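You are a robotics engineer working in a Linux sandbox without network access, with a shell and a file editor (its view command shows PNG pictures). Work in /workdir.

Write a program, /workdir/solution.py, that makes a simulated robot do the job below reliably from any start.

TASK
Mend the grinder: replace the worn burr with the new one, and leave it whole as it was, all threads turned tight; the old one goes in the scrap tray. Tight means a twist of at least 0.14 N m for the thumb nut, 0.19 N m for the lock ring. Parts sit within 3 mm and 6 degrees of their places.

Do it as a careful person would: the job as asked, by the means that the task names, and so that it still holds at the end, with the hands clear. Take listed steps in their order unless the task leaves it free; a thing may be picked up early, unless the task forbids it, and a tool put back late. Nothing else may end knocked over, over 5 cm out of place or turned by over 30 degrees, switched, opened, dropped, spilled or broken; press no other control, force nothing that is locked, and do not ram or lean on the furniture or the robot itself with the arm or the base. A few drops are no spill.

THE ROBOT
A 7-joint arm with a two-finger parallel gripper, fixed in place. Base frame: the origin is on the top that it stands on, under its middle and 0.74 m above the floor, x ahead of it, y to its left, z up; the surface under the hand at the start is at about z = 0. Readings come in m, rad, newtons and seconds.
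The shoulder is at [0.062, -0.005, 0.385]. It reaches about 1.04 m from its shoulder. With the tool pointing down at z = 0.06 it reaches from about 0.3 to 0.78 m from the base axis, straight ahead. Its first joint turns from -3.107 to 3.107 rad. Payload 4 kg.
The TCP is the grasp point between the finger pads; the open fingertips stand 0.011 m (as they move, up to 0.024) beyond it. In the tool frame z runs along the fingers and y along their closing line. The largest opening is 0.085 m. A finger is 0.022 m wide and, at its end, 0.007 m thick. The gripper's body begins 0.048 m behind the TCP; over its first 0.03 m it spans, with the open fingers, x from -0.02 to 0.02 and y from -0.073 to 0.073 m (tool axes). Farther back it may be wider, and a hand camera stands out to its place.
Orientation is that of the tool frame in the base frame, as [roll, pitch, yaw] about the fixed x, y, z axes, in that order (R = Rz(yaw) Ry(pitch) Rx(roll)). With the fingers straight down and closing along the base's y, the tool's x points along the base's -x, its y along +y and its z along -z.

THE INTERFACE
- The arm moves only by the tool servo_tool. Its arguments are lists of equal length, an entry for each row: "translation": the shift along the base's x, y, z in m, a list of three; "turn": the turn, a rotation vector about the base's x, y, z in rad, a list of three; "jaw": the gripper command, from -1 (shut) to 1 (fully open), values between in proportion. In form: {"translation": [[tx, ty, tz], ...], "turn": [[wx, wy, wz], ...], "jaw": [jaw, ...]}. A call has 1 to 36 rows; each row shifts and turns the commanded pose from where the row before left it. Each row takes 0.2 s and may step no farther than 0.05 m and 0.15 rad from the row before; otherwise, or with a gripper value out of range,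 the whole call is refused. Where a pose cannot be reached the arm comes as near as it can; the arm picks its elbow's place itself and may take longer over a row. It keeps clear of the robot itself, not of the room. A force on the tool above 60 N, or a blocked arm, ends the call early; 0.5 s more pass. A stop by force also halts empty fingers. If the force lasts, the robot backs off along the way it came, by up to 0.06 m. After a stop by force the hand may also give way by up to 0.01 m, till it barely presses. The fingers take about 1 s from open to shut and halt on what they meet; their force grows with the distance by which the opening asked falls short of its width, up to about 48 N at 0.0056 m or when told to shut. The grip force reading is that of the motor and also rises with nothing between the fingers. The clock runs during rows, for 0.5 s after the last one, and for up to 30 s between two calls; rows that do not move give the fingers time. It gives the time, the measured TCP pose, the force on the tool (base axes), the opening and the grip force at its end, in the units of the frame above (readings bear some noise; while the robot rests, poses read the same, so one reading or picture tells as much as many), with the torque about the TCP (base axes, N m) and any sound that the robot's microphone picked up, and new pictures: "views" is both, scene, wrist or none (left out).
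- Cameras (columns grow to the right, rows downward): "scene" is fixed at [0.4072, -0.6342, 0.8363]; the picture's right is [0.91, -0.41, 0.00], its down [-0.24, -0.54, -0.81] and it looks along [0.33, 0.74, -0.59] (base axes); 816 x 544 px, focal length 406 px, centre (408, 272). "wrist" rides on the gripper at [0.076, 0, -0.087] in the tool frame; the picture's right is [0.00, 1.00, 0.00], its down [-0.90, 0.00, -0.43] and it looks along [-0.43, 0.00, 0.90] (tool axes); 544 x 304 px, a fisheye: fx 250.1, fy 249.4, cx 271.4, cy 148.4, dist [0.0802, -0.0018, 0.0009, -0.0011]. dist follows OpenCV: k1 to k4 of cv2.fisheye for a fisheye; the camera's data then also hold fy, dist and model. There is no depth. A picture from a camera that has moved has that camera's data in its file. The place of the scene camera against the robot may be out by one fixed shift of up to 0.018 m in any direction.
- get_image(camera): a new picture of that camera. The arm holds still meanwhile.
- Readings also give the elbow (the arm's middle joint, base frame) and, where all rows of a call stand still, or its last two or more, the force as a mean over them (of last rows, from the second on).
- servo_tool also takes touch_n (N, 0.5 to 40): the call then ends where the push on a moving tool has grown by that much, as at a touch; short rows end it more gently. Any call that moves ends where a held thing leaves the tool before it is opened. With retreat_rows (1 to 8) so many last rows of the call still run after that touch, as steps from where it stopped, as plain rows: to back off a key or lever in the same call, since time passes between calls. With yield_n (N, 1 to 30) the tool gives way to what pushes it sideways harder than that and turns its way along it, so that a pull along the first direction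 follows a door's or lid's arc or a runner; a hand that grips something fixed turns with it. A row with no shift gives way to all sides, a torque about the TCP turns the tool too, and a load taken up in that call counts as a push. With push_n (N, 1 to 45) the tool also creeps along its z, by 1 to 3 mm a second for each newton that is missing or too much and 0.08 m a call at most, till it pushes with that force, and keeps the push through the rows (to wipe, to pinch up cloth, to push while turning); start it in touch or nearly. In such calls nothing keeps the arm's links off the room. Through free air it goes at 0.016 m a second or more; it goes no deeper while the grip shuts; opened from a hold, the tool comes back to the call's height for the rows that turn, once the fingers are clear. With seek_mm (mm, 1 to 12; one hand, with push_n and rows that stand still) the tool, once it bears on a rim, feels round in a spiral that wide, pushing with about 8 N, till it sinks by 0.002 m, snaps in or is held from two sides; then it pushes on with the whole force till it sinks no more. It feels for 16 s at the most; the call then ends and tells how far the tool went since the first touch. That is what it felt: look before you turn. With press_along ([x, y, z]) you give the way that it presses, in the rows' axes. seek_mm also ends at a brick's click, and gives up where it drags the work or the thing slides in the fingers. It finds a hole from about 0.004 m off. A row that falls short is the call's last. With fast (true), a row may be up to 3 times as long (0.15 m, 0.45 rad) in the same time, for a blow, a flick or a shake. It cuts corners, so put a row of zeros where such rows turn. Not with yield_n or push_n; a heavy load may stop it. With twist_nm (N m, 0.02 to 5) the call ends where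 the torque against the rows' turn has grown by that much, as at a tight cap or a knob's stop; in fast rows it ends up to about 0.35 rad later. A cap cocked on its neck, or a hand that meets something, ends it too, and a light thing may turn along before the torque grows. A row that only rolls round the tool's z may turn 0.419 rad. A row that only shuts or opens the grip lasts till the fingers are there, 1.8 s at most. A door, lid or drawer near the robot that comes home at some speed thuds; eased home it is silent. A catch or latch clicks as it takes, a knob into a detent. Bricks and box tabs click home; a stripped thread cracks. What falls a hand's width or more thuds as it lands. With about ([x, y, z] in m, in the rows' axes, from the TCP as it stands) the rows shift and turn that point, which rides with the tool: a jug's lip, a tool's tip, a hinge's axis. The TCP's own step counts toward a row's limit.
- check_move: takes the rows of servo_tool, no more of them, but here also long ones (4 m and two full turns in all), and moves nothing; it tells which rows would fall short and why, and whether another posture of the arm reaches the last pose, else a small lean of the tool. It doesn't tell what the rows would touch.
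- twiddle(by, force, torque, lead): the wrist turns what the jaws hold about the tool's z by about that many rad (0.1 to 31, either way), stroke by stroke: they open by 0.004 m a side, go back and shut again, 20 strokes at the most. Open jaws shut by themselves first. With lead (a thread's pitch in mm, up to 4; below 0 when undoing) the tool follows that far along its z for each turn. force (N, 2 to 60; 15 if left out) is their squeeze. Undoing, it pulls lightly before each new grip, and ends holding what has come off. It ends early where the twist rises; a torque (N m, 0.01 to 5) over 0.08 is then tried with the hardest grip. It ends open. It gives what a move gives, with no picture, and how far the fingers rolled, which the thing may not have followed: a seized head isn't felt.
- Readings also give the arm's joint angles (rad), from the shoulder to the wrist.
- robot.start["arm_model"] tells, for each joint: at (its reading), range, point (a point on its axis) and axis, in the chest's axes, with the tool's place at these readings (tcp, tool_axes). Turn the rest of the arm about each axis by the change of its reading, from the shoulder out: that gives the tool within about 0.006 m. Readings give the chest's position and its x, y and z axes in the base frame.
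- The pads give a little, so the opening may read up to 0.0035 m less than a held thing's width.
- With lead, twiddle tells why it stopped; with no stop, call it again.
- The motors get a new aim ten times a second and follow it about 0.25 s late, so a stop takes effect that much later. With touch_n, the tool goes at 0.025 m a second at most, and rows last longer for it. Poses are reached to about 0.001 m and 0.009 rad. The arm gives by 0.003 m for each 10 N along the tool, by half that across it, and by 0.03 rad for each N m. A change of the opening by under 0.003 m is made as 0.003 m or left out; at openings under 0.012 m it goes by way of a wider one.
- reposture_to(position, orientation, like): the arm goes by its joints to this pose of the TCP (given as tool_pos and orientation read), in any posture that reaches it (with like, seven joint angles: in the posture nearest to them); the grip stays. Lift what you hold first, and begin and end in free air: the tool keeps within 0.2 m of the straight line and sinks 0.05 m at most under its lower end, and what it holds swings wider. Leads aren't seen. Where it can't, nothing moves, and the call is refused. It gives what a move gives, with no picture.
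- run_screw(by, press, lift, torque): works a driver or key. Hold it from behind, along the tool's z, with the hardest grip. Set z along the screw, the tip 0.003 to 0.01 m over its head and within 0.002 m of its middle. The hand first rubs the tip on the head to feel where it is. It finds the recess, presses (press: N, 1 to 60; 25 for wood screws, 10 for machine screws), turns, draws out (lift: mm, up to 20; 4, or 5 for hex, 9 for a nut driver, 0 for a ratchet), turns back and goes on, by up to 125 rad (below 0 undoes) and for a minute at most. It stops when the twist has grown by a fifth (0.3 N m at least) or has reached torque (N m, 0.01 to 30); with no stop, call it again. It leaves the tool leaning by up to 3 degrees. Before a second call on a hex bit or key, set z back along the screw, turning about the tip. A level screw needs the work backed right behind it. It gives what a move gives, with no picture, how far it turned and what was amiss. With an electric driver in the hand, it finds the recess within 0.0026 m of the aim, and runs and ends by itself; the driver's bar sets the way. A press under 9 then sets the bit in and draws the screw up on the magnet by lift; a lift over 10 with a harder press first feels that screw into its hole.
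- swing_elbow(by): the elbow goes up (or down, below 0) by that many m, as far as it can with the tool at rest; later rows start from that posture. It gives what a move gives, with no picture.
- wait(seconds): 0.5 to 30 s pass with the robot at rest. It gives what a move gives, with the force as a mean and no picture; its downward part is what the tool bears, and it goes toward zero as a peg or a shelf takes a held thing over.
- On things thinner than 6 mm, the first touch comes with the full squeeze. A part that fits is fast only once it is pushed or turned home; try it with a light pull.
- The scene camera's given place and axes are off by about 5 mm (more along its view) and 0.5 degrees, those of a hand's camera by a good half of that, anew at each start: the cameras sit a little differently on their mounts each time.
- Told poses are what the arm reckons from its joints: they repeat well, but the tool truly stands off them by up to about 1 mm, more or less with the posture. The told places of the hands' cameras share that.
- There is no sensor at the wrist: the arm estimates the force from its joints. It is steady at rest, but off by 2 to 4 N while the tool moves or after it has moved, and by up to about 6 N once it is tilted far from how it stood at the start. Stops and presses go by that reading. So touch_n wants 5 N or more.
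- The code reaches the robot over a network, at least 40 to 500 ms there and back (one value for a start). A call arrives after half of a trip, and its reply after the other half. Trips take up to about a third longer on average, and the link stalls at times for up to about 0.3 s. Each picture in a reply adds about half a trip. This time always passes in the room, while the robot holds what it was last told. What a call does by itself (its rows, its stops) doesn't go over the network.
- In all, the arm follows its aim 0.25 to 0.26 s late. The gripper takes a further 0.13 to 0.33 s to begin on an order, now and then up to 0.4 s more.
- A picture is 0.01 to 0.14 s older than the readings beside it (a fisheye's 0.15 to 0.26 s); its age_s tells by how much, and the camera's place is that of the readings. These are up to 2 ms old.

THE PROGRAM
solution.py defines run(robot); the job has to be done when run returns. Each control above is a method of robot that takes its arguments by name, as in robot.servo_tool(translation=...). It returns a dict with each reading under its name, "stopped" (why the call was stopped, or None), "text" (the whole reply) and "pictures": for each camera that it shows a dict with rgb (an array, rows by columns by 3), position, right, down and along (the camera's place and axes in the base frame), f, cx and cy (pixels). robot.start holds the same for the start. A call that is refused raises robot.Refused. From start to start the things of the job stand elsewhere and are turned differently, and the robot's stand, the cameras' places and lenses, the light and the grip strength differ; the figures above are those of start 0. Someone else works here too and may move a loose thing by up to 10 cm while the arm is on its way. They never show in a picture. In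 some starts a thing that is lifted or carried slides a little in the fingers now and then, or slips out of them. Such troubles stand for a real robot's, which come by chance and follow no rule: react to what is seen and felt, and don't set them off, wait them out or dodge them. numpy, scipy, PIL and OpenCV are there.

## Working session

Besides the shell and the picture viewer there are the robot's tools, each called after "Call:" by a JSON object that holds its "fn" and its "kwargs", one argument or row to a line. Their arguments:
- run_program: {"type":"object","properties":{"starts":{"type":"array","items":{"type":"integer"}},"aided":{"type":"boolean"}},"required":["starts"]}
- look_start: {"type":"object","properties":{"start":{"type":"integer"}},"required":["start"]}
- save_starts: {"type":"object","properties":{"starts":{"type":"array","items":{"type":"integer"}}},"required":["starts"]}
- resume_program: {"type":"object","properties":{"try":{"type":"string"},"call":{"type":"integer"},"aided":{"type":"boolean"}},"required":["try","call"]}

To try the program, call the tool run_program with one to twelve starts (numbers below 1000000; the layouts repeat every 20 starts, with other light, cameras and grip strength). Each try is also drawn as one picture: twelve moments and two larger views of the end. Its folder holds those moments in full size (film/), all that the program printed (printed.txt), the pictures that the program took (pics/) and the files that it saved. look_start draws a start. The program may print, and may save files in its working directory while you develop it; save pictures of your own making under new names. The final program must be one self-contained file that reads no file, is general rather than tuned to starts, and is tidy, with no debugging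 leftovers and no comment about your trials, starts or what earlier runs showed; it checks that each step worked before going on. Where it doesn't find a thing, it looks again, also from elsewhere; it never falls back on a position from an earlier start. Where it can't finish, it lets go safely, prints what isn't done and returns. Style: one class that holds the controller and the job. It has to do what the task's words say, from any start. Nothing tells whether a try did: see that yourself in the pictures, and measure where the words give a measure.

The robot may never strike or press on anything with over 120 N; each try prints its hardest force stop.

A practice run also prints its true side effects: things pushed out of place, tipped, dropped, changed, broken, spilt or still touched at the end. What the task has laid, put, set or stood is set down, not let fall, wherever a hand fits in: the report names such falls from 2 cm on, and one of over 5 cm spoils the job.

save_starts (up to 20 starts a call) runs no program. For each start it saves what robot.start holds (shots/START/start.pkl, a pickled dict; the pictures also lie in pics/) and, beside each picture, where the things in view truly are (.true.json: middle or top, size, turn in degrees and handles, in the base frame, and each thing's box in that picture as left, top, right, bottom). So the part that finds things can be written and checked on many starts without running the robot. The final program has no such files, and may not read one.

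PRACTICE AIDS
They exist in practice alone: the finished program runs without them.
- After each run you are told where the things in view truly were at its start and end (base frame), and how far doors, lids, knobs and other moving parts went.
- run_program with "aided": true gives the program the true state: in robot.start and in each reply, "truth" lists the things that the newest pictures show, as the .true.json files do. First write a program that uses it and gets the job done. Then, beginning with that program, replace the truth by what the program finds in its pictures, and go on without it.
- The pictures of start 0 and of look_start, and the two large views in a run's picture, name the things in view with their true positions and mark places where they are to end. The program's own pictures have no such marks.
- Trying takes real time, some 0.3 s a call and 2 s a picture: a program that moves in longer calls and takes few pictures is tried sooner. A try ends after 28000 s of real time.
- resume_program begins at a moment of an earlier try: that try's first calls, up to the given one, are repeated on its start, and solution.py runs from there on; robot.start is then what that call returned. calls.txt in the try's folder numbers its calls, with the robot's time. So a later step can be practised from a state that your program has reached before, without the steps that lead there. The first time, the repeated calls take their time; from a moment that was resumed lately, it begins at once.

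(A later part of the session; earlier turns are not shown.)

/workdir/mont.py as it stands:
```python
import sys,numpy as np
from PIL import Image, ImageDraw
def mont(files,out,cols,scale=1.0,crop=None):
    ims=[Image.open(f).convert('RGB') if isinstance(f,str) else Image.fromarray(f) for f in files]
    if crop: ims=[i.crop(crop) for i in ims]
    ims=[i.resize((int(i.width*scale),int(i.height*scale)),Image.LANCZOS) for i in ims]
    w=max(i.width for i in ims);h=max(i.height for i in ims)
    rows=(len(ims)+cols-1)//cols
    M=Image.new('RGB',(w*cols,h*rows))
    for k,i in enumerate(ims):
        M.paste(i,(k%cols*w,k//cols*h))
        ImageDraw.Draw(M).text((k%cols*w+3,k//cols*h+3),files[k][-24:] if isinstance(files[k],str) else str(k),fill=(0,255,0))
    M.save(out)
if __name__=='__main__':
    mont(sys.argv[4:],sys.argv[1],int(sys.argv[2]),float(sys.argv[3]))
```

View /workdir/v/sc.png

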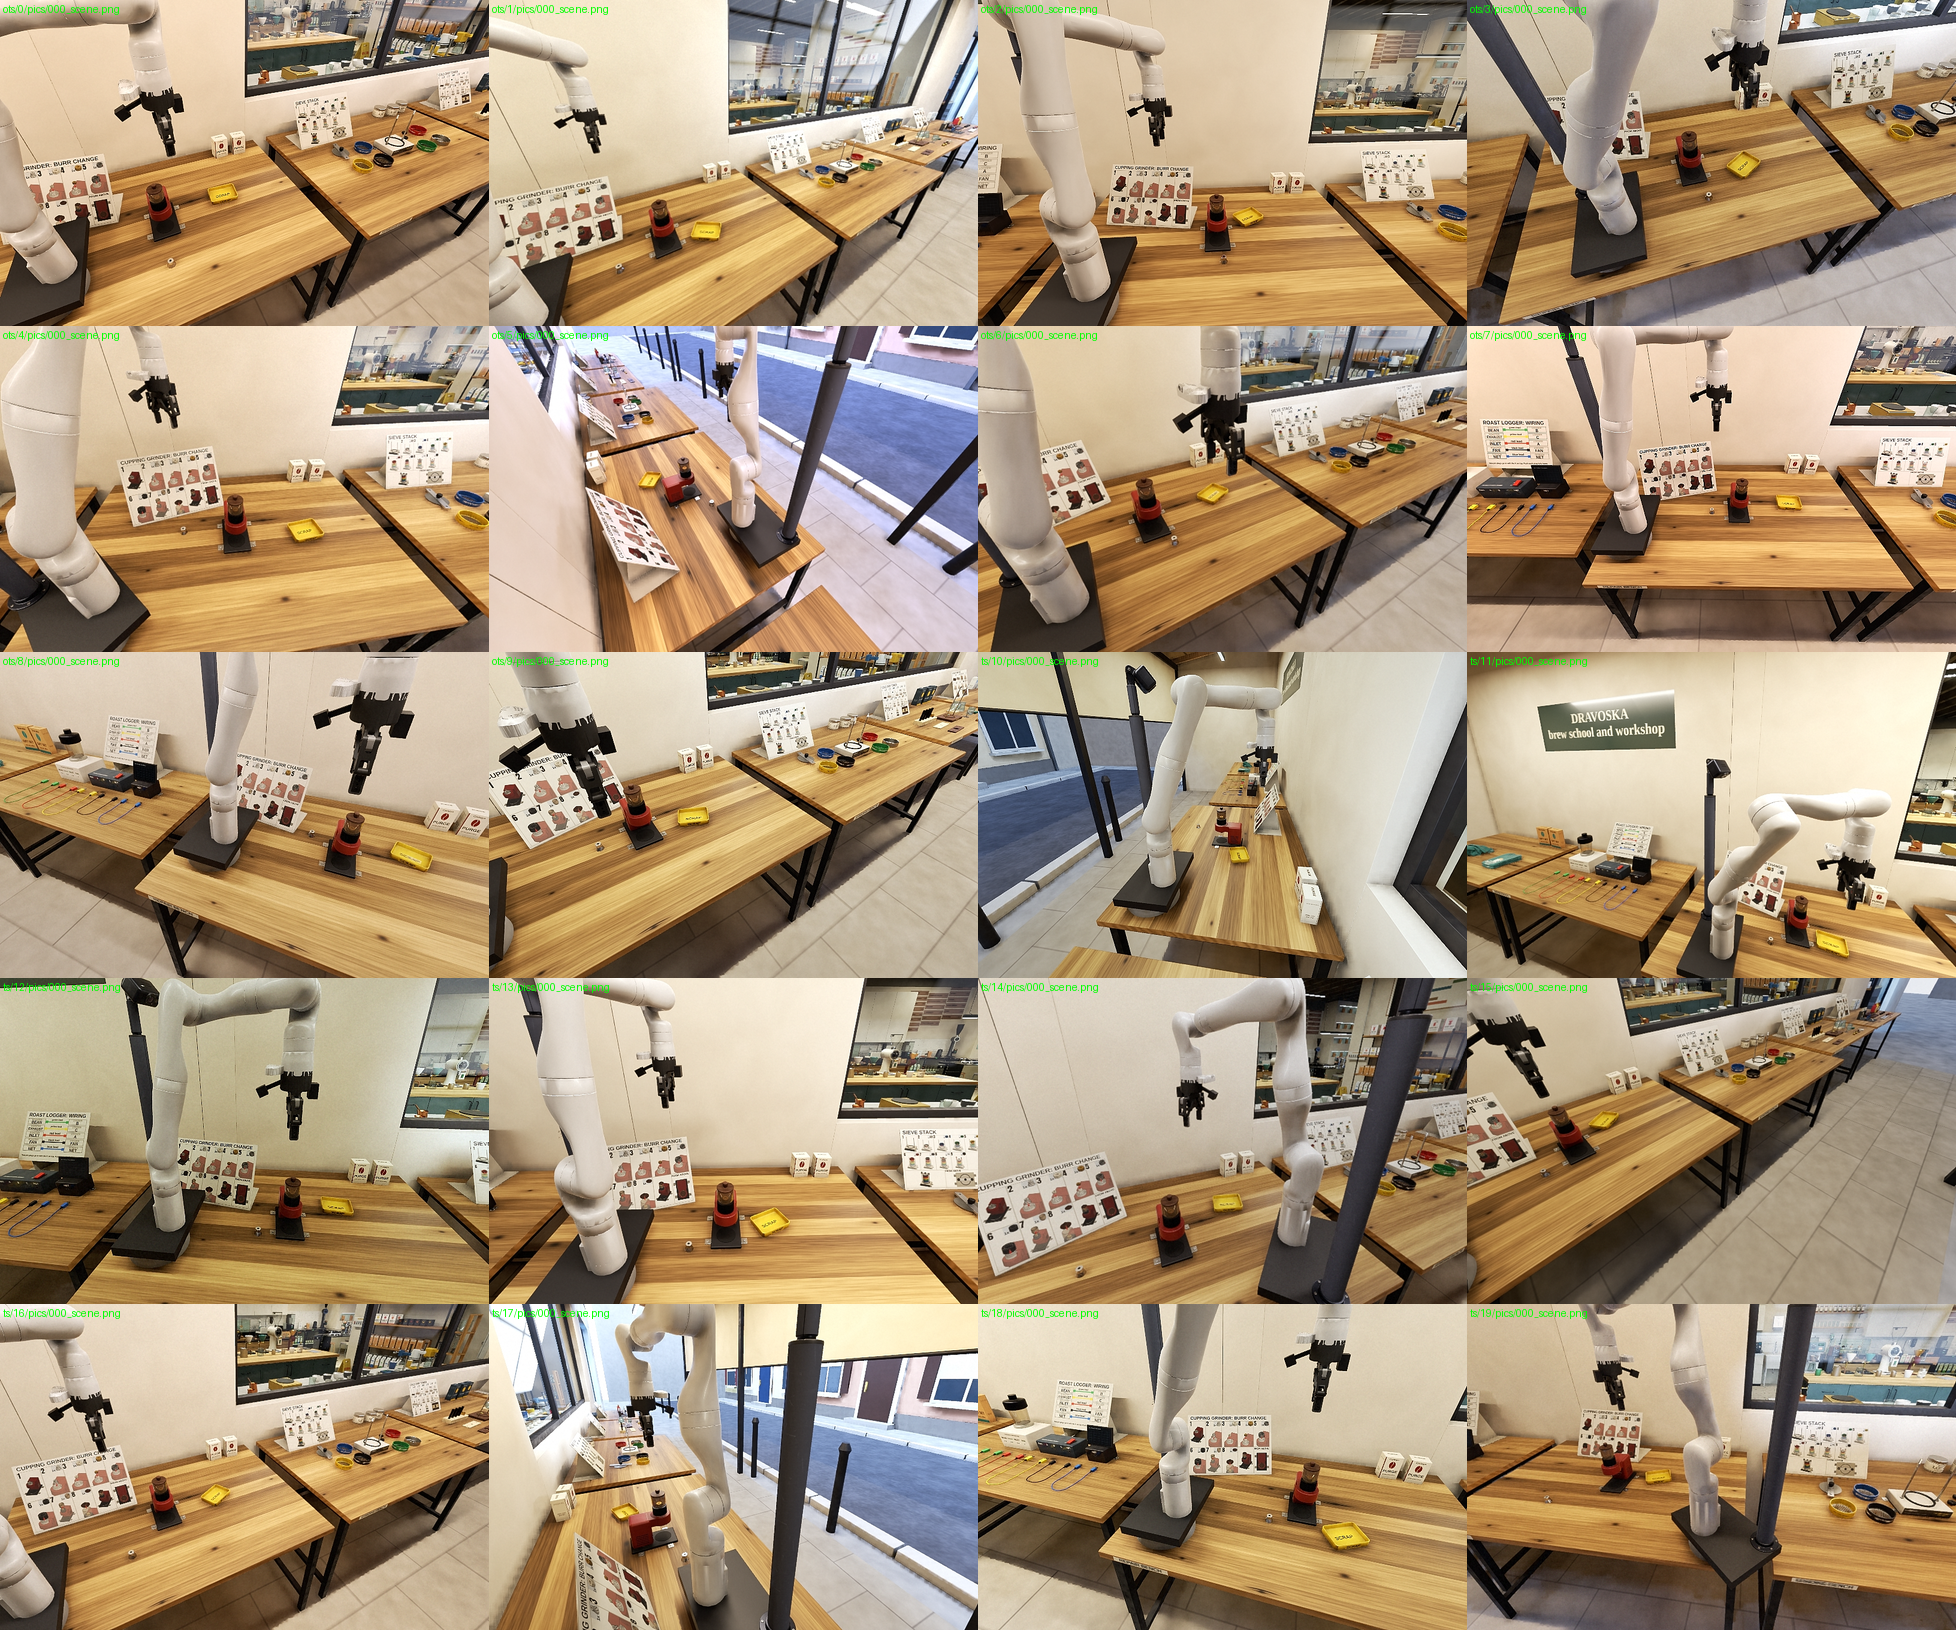

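View /workdir/v/wr.png

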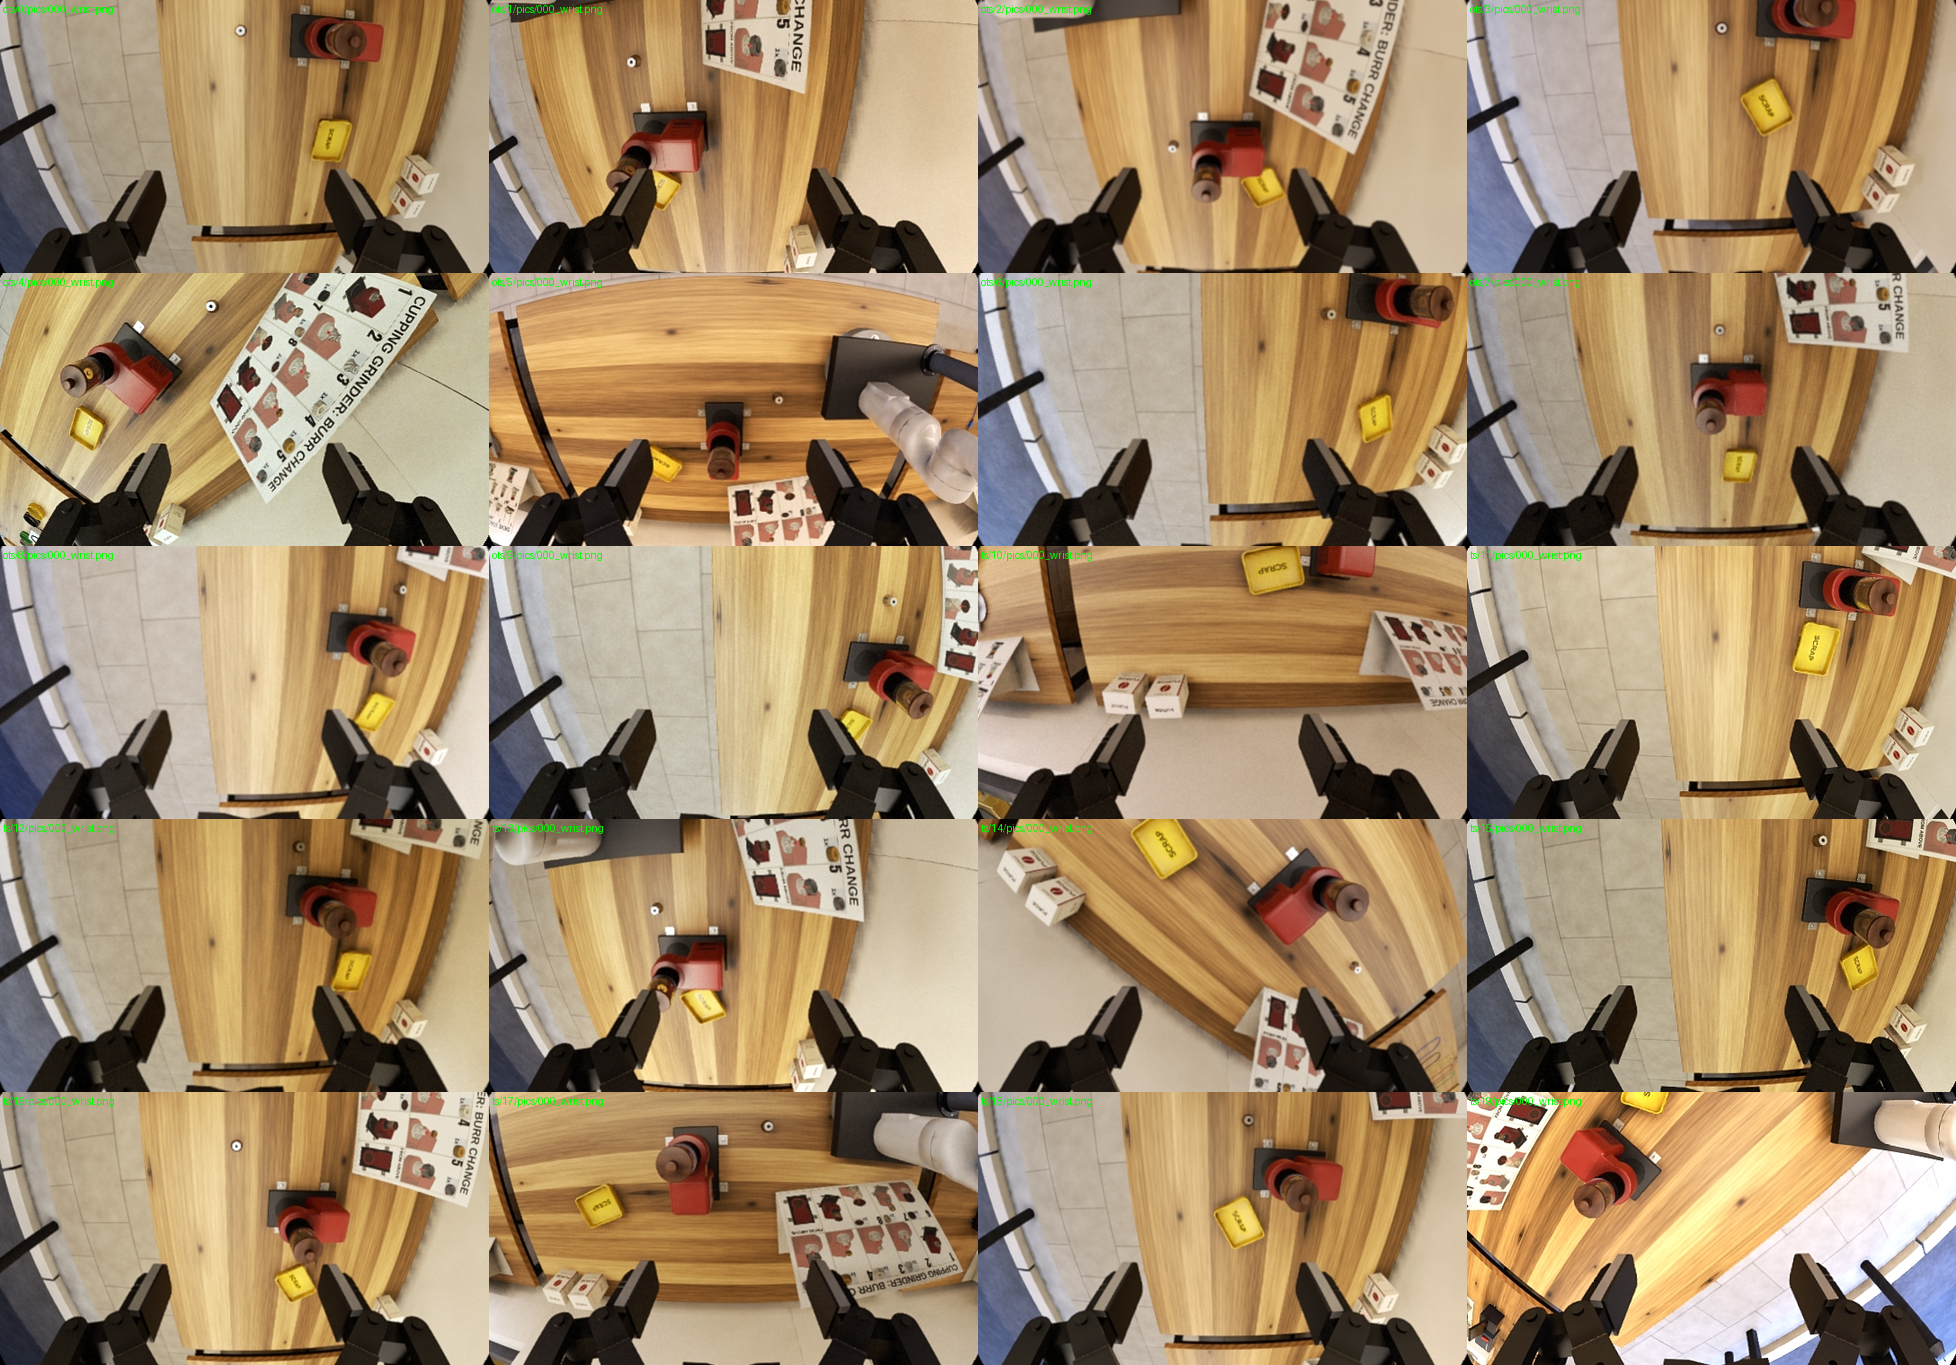

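```bash
cd /workdir; mkdir -p dev; cat > dev/base.py <<'E'
import numpy as np, cv2, json, pickle
from scipy.spatial.transform import Rotation as Rot
from PIL import Image
CAM=np.array([0.076,0,-0.087]); CALONG=np.array([-0.431,0,0.902])
def down(yaw): return Rot.from_euler('z',yaw).as_matrix()@np.diag([-1.,1,-1])
class B:
    def __init__(s,robot):
        s.r=robot; s.last=robot.start; s.jaw=1.0 if robot.start['finger_gap']>0.083 else None; s.n=0
    @property
    def p(s): return np.array(s.last['tool_pos'])
    @property
    def R(s): return Rot.from_euler('xyz',s.last['orientation']).as_matrix()
    def show(s,tag):
        print('##',tag,'|',' ; '.join(l for l in s.last['text'].split('\n') if not l.startswith(('chest','elbow'))))
    def rows(s,tr,tu=None,jaw=None,tag='',**k):
        n=len(tr)
        if tu is None: tu=np.zeros((n,3))
        if jaw is not None: s.jaw=jaw
        s.last=s.r.servo_tool(translation=np.asarray(tr,float).tolist(),turn=np.asarray(tu,float).tolist(),jaw=[float(s.jaw)]*n,**k)
        s.show(tag); return s.last
    def move(s,p,R=None,step=0.04,tag='move',**k):
        d=np.asarray(p)-s.p
        w=Rot.from_matrix(R@s.R.T).as_rotvec() if R is not None else np.zeros(3)
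        n=int(max(1,np.ceil(np.linalg.norm(d)/step),np.ceil(np.linalg.norm(w)/0.14)))
        m=0
        while m<n:
            c=min(36,n-m); m+=c
            s.rows([d/n]*c,[w/n]*c,tag=tag,**k)
            if s.last['stopped']: break
        return s.last
    def grip(s,w,tag='grip'):
        return s.rows([[0,0,0]]*1,jaw=np.clip(w/0.085*2-1,-1,1),tag=tag)
    def pic(s,name,cam='wrist'):
        o=s.r.get_image(camera=cam); P=o['pictures'][cam]
        Image.fromarray(P['rgb']).save(name+'.png')
        pickle.dump(dict(P,truth=o.get('truth'),tool_pos=s.last['tool_pos'],orientation=s.last['orientation']),open(name+'.pkl','wb'))
        return o
    def truth(s,o=None):
        t=(o or s.r.start)['truth']
        if isinstance(t,dict) and 'things' in t: t=t['things']
        return {x['name']:x for x in t}
    def campose(s,eye,target,up):
        a=np.asarray(target)-eye; a/=np.linalg.norm(a)
        right=np.cross(a,up); right/=np.linalg.norm(right); dn=np.cross(a,right)
        ca=CALONG/np.linalg.norm(CALONG); cr=np.array([0,1.,0]); cd=np.cross(ca,cr)
        R=np.c_[right,dn,a]@np.c_[cr,cd,ca].T
        return eye-R@CAM,R
E
cat > dev/e1.py <<'E'
def run(robot):
    b=B(robot); print(robot.start['truth'])
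    T=b.truth()
    c=np.array(T['leaflet']['centre']); y=np.radians(T['leaflet']['yaw'])
    u=np.array([np.cos(y),np.sin(y),0]); f=np.array([np.sin(y),-np.cos(y),0]); z=np.array([0,0,1.])
    face=c+f*0.04
    n=f*np.cos(0.7)+z*np.sin(0.7)
    p,R=b.campose(face+n*0.30,face,-z); b.move(p,R); b.pic('leaf_all')
    v=z*np.cos(0.4)-f*np.sin(0.4)
    k=0
    for a,h in [(-0.14,0.055),(0,0.055),(0.14,0.055),(0.14,-0.03),(0,-0.03),(-0.14,-0.03)]:
        t=face+u*a+v*h
        p,R=b.campose(t+n*0.19,t,-z); b.move(p,R); b.pic(f'leaf_{k}'); k+=1
    b.move(b.p+[0,0,0.25])
    g=np.array(T['lock ring']['centre'])
    b.move([g[0],g[1],0.40],down(0)); b.pic('g_top')
    b.move([g[0],g[1],0.28],down(0)); b.pic('g_top2')
    b.move([g[0],g[1],0.35],down(0))
    t=g+[0,0,0.03]
    d=np.array([-0.7,-0.0,0.55]); d/=np.linalg.norm(d)
    p,R=b.campose(t+d*0.19,t,-z); b.move(p+[0,0,0.12],R); b.move(p,R); b.pic('g_side')
    b.move(p+[0,0,0.12],down(0))
    n=np.array(T['new burr']['centre'])
    b.move([n[0],n[1],0.35],down(0)); b.move([n[0],n[1],0.05],down(0)); b.pic('nb1')
    b.move([n[0]+0.06,n[1],0.03],down(0)); b.pic('nb2')
    b.move([n[0],n[1],0.35],down(0))
E
cat dev/base.py dev/e1.py > solution.py
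```

```text
(no output)
```

Call:
{"fn": "run_program", "kwargs": {
  "starts": [4],
  "aided": true
}}

```text
start 4: the program ran to its end; ended at 34 s after 30 calls; force stops 0; side effects: none; picture: runs/002_start4/film.png
truly, at the start (base frame, m): new burr middle [0.404, 0.096, 0.013], turned -132.0 degrees; lock ring middle [0.502, -0.12, 0.153], turned -45.0 degrees; bean hopper middle [0.502, -0.12, 0.192], turned -45.0 degrees; hopper lid middle [0.502, -0.12, 0.23], turned -45.0 degrees; scrap tray top [0.726, -0.323, 0.004], turned -37.0 degrees; leaflet middle [0.515, 0.269, 0.133], turned -32.0 degrees
truly, at the end (base frame, m): new burr middle [0.404, 0.096, 0.013], turned -132.0 degrees; lock ring middle [0.502, -0.12, 0.153], turned -45.0 degrees; bean hopper middle [0.502, -0.12, 0.192], turned -45.0 degrees; hopper lid middle [0.502, -0.12, 0.23], turned -45.0 degrees; scrap tray top [0.726, -0.323, 0.004], turned -37.0 degrees; leaflet middle [0.515, 0.269, 0.133], turned -32.0 degrees
; moment: [0.04, -0.01, -0.1] ; finger_gap: 0.0851 ; grip_force: 0.0 ; joint angles: [-0.976, 1.005, -1.679, 1.508, 1.009, 1.693, 2.541] ; joints allow a turn about the tool's z of: [6.283, -0.698]
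## move | time_s: 22.9 ; tool_pos: [0.459, -0.1206, 0.376] ; orientation: [3.142, 0.463, -3.14] ; wrist_force: [0.3, -1.1, -1.2] ; moment: [0.32, 0.0, -0.06] ; finger_gap: 0.0851 ; grip_force: 0.0 ; joint angles: [-1.407, 0.983, -2.016, 2.023, 1.183, 1.325, 2.332] ; joints allow a turn about the tool's z of: [6.283, -0.873]
## move | time_s: 24.2 ; tool_pos: [0.4595, -0.1192, 0.2557] ; orientation: [3.138, 0.455, 3.139] ; wrist_force: [-0.4, -0.2, 0.3] ; moment: [-0.02, -0.03, 0.06] ; finger_gap: 0.0851 ; grip_force: 0.0 ; joint angles: [-1.332, 1.131, -1.759, 2.243, 1.501, 1.176, 2.115] ; joints allow a turn about the tool's z of: [6.283, -0.873]
## move | time_s: 25.9 ; tool_pos: [0.4586, -0.1206, 0.3763] ; orientation: [3.14, -0.003, 3.142] ; wrist_force: [-0.2, -0.7, -0.8] ; moment: [0.12, 0.06, -0.04] ; finger_gap: 0.0851 ; grip_force: 0.1 ; joint angles: [-1.075, 0.956, -1.768, 1.585, 0.941, 1.726, 2.519] ; joints allow a turn about the tool's z of: [6.283, -0.698]
## move | time_s: 27.9 ; tool_pos: [0.4042, 0.0963, 0.3501] ; orientation: [-3.136, 0.005, 3.14] ; wrist_force: [0.7, -0.8, -0.6] ; moment: [0.11, 0.11, -0.08] ; finger_gap: 0.0851 ; grip_force: 0.1 ; joint angles: [-0.667, 0.789, -1.686, 1.824, 0.792, 1.475, 1.976] ; joints allow a turn about the tool's z of: [5.934, -1.396]
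## move | time_s: 30.2 ; tool_pos: [0.4045, 0.0956, 0.0492] ; orientation: [3.14, -0.007, 3.14] ; wrist_force: [0.5, 0.2, -1.4] ; moment: [-0.08, -0.03, -0.07] ; finger_gap: 0.0851 ; grip_force: 0.0 ; joint angles: [-0.428, 1.253, -1.093, 2.131, 1.524, 1.004, 1.531] ; joints allow a turn about the tool's z of: [6.283, -1.396]
## move | time_s: 31.6 ; tool_pos: [0.4645, 0.0956, 0.0307] ; orientation: [-3.14, -0.002, -3.135] ; wrist_force: [-1.0, -0.3, -0.6] ; moment: [0.18, -0.22, 0.08] ; finger_gap: 0.0851 ; grip_force: 0.1 ; joint angles: [-0.417, 1.307, -1.072, 1.937, 1.478, 1.019, 1.724] ; joints allow a turn about the tool's z of: [6.283, -1.222]
## move | time_s: 34.4 ; tool_pos: [0.4037, 0.0959, 0.3502] ; orientation: [3.138, 0.004, -3.14] ; wrist_force: [-0.3, 0.4, -0.3] ; moment: [-0.07, 0.01, -0.01] ; finger_gap: 0.0851 ; grip_force: 0.0 ; joint angles: [-0.679, 0.775, -1.676, 1.826, 0.778, 1.457, 1.998] ; joints allow a turn about the tool's z of: [5.934, -1.396]
```

```bash
cd /workdir; ls runs/002_start4 runs/002_start4/*/; head -c 2500 runs/002_start4/printed.txt; head -5 runs/002_start4/calls.txt | cut -c1-300; python3 -c "
from mont import *
import glob
fs=['runs/002_start4/leaf_%s.png'%k for k in [0,1,2,5,4,3]]
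mont([np.array(Image.open(f).rotate(180)) for f in fs],'v/a.png',3,1.3)
Image.open('runs/002_start4/leaf_all.png').rotate(180).resize((1632,912),Image.LANCZOS).save('v/b.png')
"
```

```text
runs/002_start4:
calls.txt
film
film.png
g_side.pkl
g_side.png
g_top.pkl
g_top.png
g_top2.pkl
g_top2.png
leaf_0.pkl
leaf_0.png
leaf_1.pkl
leaf_1.png
leaf_2.pkl
leaf_2.png
leaf_3.pkl
leaf_3.png
leaf_4.pkl
leaf_4.png
leaf_5.pkl
leaf_5.png
leaf_all.pkl
leaf_all.png
nb1.pkl
nb1.png
nb2.pkl
nb2.png
pics
printed.txt
solution.py

runs/002_start4/film/:
00_0s.png
01_6s.png
02_6s.png
03_11s.png
04_11s.png
05_18s.png
06_18s.png
07_24s.png
08_24s.png
09_30s.png
10_30s.png
11_34s.png

runs/002_start4/pics/:
000_scene.json
000_scene.png
000_wrist.json
000_wrist.png
002_wrist.json
002_wrist.png
004_wrist.json
004_wrist.png
007_wrist.json
007_wrist.png
009_wrist.json
009_wrist.png
011_wrist.json
011_wrist.png
014_wrist.json
014_wrist.png
016_wrist.json
016_wrist.png
020_wrist.json
020_wrist.png
022_wrist.json
022_wrist.png
027_wrist.json
027_wrist.png
032_wrist.json
032_wrist.png
034_wrist.json
034_wrist.png
[{'name': 'new burr', 'centre': [0.404, 0.096, 0.013], 'size': [0.03, 0.03, 0.026], 'yaw': -132.0, 'tilt': 0, 'foot_top_z': [0.0, 0.026]}, {'name': 'lock ring', 'centre': [0.502, -0.12, 0.153], 'size': [0.059, 0.059, 0.035], 'yaw': -45.0, 'tilt': 0, 'foot_top_z': [0.135, 0.17]}, {'name': 'bean hopper', 'centre': [0.502, -0.12, 0.192], 'size': [0.057, 0.057, 0.06], 'yaw': -45.0, 'tilt': 0, 'foot_top_z': [0.162, 0.222]}, {'name': 'hopper lid', 'centre': [0.502, -0.12, 0.23], 'size': [0.058, 0.058, 0.028], 'yaw': -45.0, 'tilt': 0, 'foot_top_z': [0.216, 0.244]}, {'name': 'scrap tray', 'top': [0.726, -0.323, 0.004], 'size': [0.124, 0.094], 'yaw': -37.0}, {'name': 'leaflet', 'centre': [0.515, 0.269,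 0.133], 'size': [0.42, 0.193, 0.265], 'yaw': -32.0, 'tilt': 0, 'foot_top_z': [0.0, 0.265]}]
## move | time_s: 2.2 ; tool_pos: [0.4279, 0.1287, 0.2781] ; orientation: [3.14, 0.428, -2.131] ; wrist_force: [-0.5, 0.2, -0.9] ; moment: [0.09, -0.12, -0.14] ; finger_gap: 0.0851 ; grip_force: 0.0 ; joint angles: [-0.906, 0.761, -1.511, 2.168, 0.909, 0.688, 3.061] ; joints allow a turn about the tool's z of: [6.283, -0.349]
## move | time_s: 4.2 ; tool_pos: [0.3648, 0.2937, 0.2582] ; orientation: [-3.138, 0.423, -2.126] ; wrist_force: [0.3, 0.0, -0.1] ; moment: [0.05, -0.01, -0.1] ; finger_gap: 0.0851 ; grip_force: 0.0 ; joint angles: [-0.218, 0.599, -1.241, 2.196, 1.143, 0.543, 2.361] ; joints allow a turn about the tool's z of: [6.283, -0.873]
## move | time_s: 6.1 ; tool_pos: [0.4848, 0.2185, 0.2585] ; orientation: [3.14, 0.423, -2.133] ; wrist_force: [-0.5, 0.1, 0.3] ; moment: [-0.02, 0.09, -0.04] ; finger_gap: 0.0851 ; grip_force: 0.1 ; joint angles: [-0.51, 0.836, -1.326, 1.979, 1.054, 0.714, 2.847] ; joints allow a turn about the tool's z of: [6.283, -0.349]
## move | time_s: 8.2 ; tool_pos: [0.6026, 0.1452, 0.258] ; orientation: [3.14, 0.426, -2.131] ; wrist_force: [-1.3, 0.6, -0.1] ; moment: [-0.11, -0.03, -0.23] ; finger_gap: 0.0851 ; grip_force: 0.0 ; joint angles: [-0.586, 1.358, -1.761, 1.637, 1.374, 1.318, 3.061] ; joints allow a turn about the tool's z of: [6.283, 0.0]
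## move | time_s: 9.7 ; tool_pos: [0.5841, 0.1176, 0.1794] ; orientation: [-3.142, 0.426, -2.131] ; wrist_force: [0.2, 0.4, 0.0] ; moment: [-0.04, 0.07, -0.03] ; finger_gap: 0.0851 ; grip_force: 0.0 ; joint angles: [-0.677, 1.473, -1.667, 1.778, 1.499, 1.22, 3.037] ; joints allow a turn about the tool's z of: [6.283, 0.0]
## move | time_s: 11.4 ; tool_pos: [0.4659, 0.1909, 0.1799] ; orientation:1 2.2 s servo_tool
2 2.4 s get_image
3 4.2 s servo_tool
4 4.3 s get_image
5 6.1 s servo_tool
```

View /workdir/v/a.png

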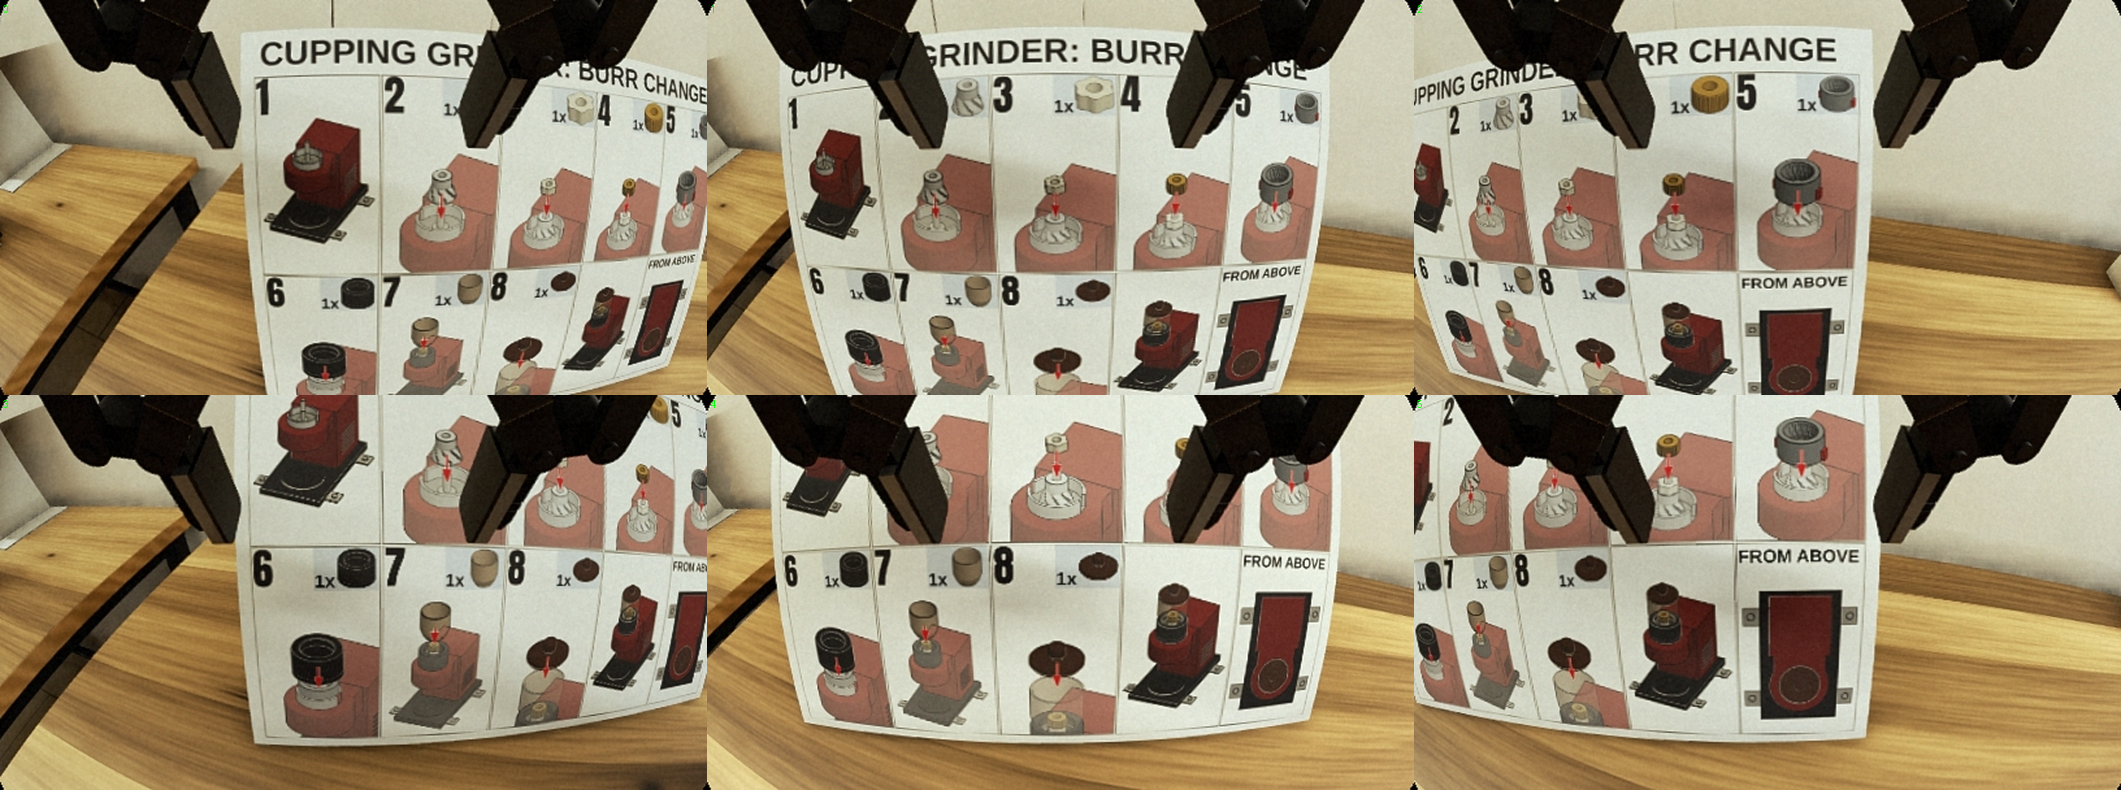

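```bash
cd /workdir; R=runs/002_start4; python3 mont.py v/a.png 2 1.8 $R/g_top.png $R/g_top2.png $R/g_side.png $R/nb1.png $R/nb2.png $R/leaf_all.png
```

```text
(no output)
```

View /workdir/v/a.png

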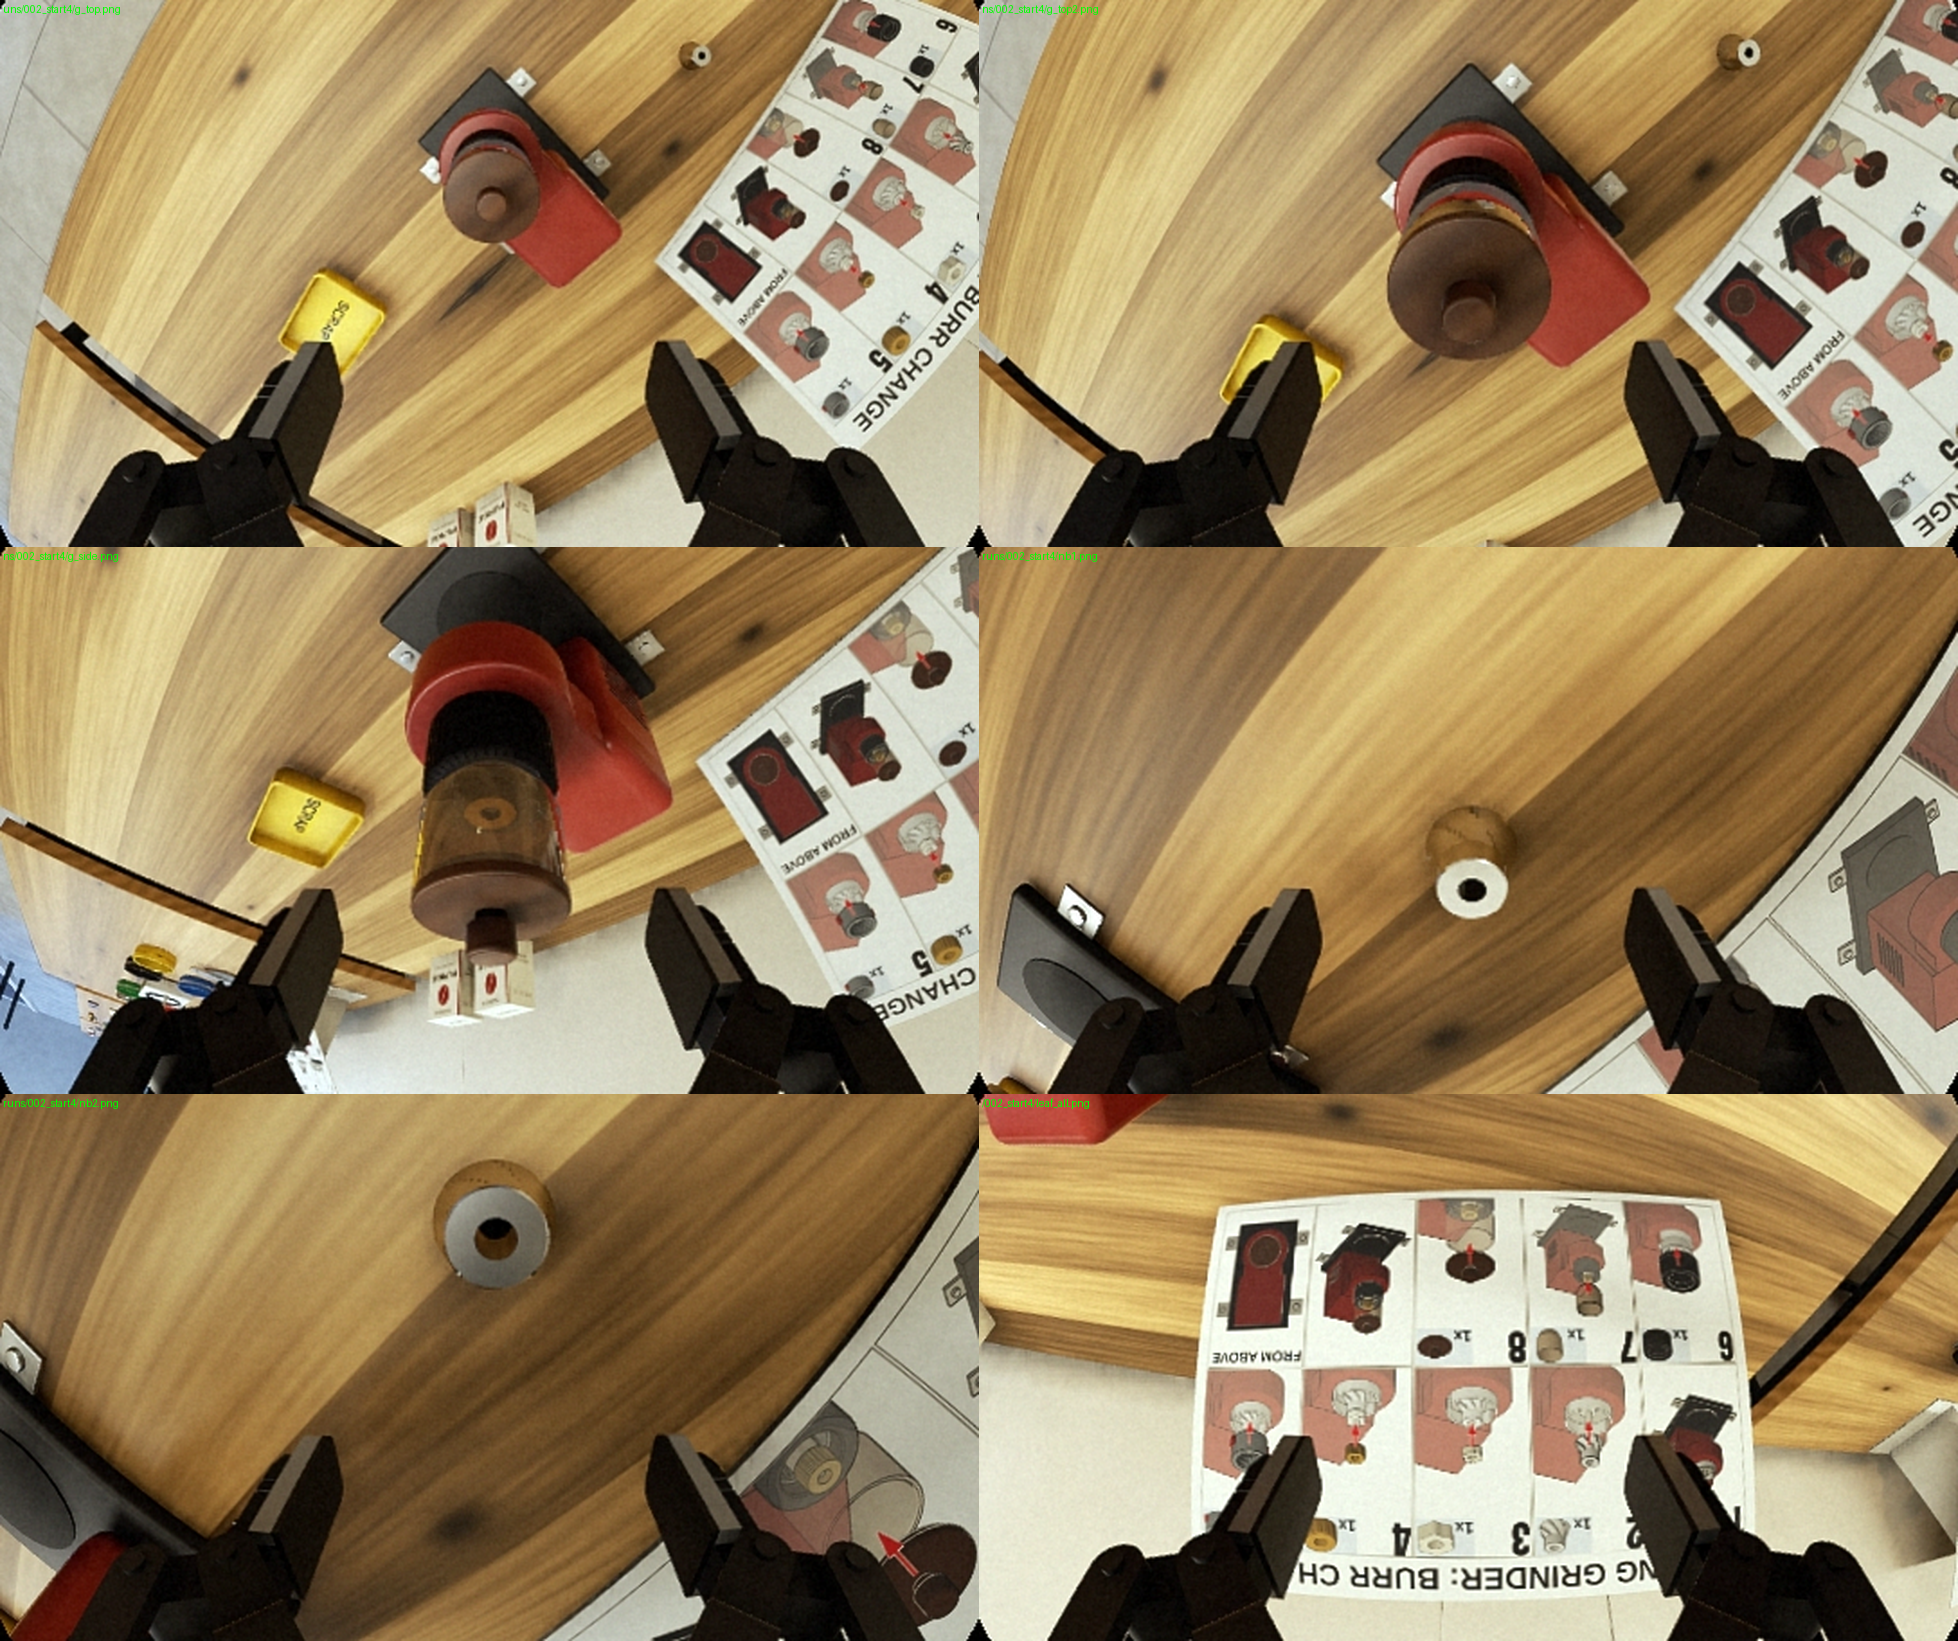

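View /workdir/runs/002_start4/film.png

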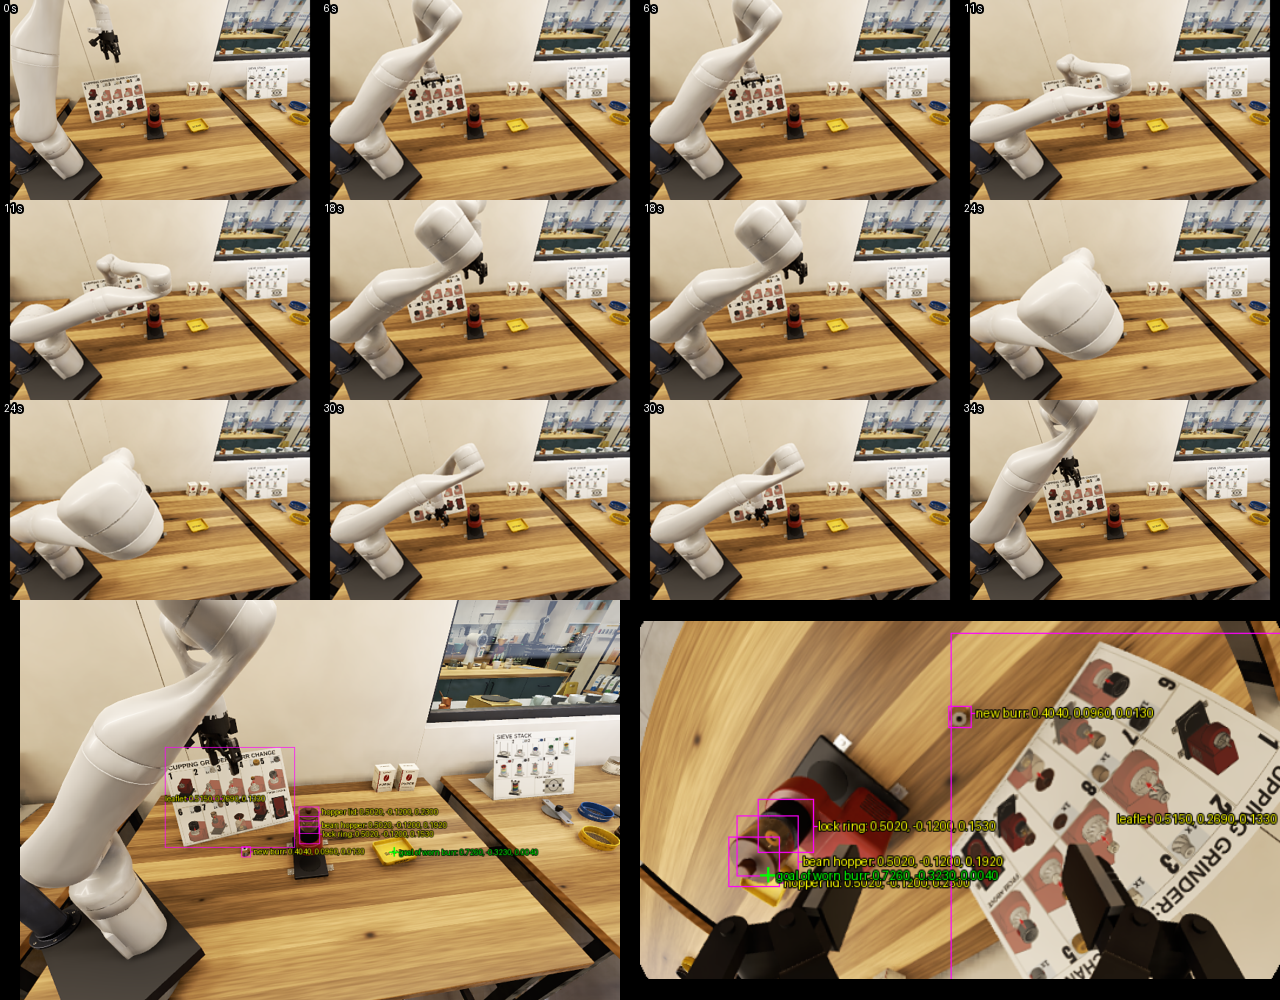

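```bash
cd /workdir; cat >> dev/base.py <<'E'
def tip(w): return min(0.024,0.011+np.sqrt(0.057**2-(w/2-0.005)**2)-0.0429)
def tell(b,o,skip=('leaflet','scrap tray')):
    for t in o.get('truth',[]):
        if t['name'] not in skip: print('   T',{k:v for k,v in t.items() if k!='box'})
E
cat > dev/e2.py <<'E'
def run(robot):
    b=B(robot); T=b.truth()
    g=np.array(T['lock ring']['centre'])[:2]
    q1=np.arctan2(g[1],g[0]-0.06)
    R=down(np.pi)
    b.last=robot.reposture_to(position=[g[0],g[1],0.36],orientation=Rot.from_matrix(R).as_euler('xyz').tolist(),like=[q1,0.2,0,1.7,0,1.2,-q1]); b.show('repost')
    tell(b,b.pic('a0'))
    b.move([*g,0.28],R); b.pic('a1')
    b.grip(0.04); b.move([*g,0.255],R,touch_n=8); b.grip(0); b.pic('a2')
    b.move([*g,0.275],R,step=0.004); b.move([*g,0.30],R); tell(b,b.pic('a3'))
    P=[0.55,0.05]
    b.move([*P,0.30],R); b.move([*P,0.255-0.216+0.01],R); b.move([*P,0.255-0.216-0.004],R,step=0.002,touch_n=6,tag='touch'); b.grip(0.05); b.move([*P,0.10],R); tell(b,b.pic('a4'))
    b.move([*P,0.30],R,jaw=1); b.move([*g,0.30],R); tell(b,b.pic('b0'))
    b.move([g[0]-0.06,g[1],0.25],R); tell(b,b.pic('b1'))
    b.move([*g,0.25],R); b.move([*g,0.218],R,touch_n=8); b.grip(0.055); b.pic('b2')
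    b.move([*g,0.24],R,step=0.003); b.move([*g,0.27],R); tell(b,b.pic('b3'))
    P=[0.55,-0.06]
    b.move([*P,0.27],R); b.move([*P,0.218-0.162+0.01],R); b.move([*P,0.218-0.162-0.004],R,step=0.002,touch_n=6,tag='touch'); b.grip(0.085); b.move([*P,0.12],R); tell(b,b.pic('b4'))
    b.move([*P,0.27],R); b.move([*g,0.27],R); b.move([*g,0.21],R); tell(b,b.pic('c0'))
    b.move([g[0]-0.06,g[1],0.20],R); tell(b,b.pic('c1'))
    b.move([*g,0.21],R)
E
cat dev/base.py dev/e2.py > solution.py
```

```text
(no output)
```

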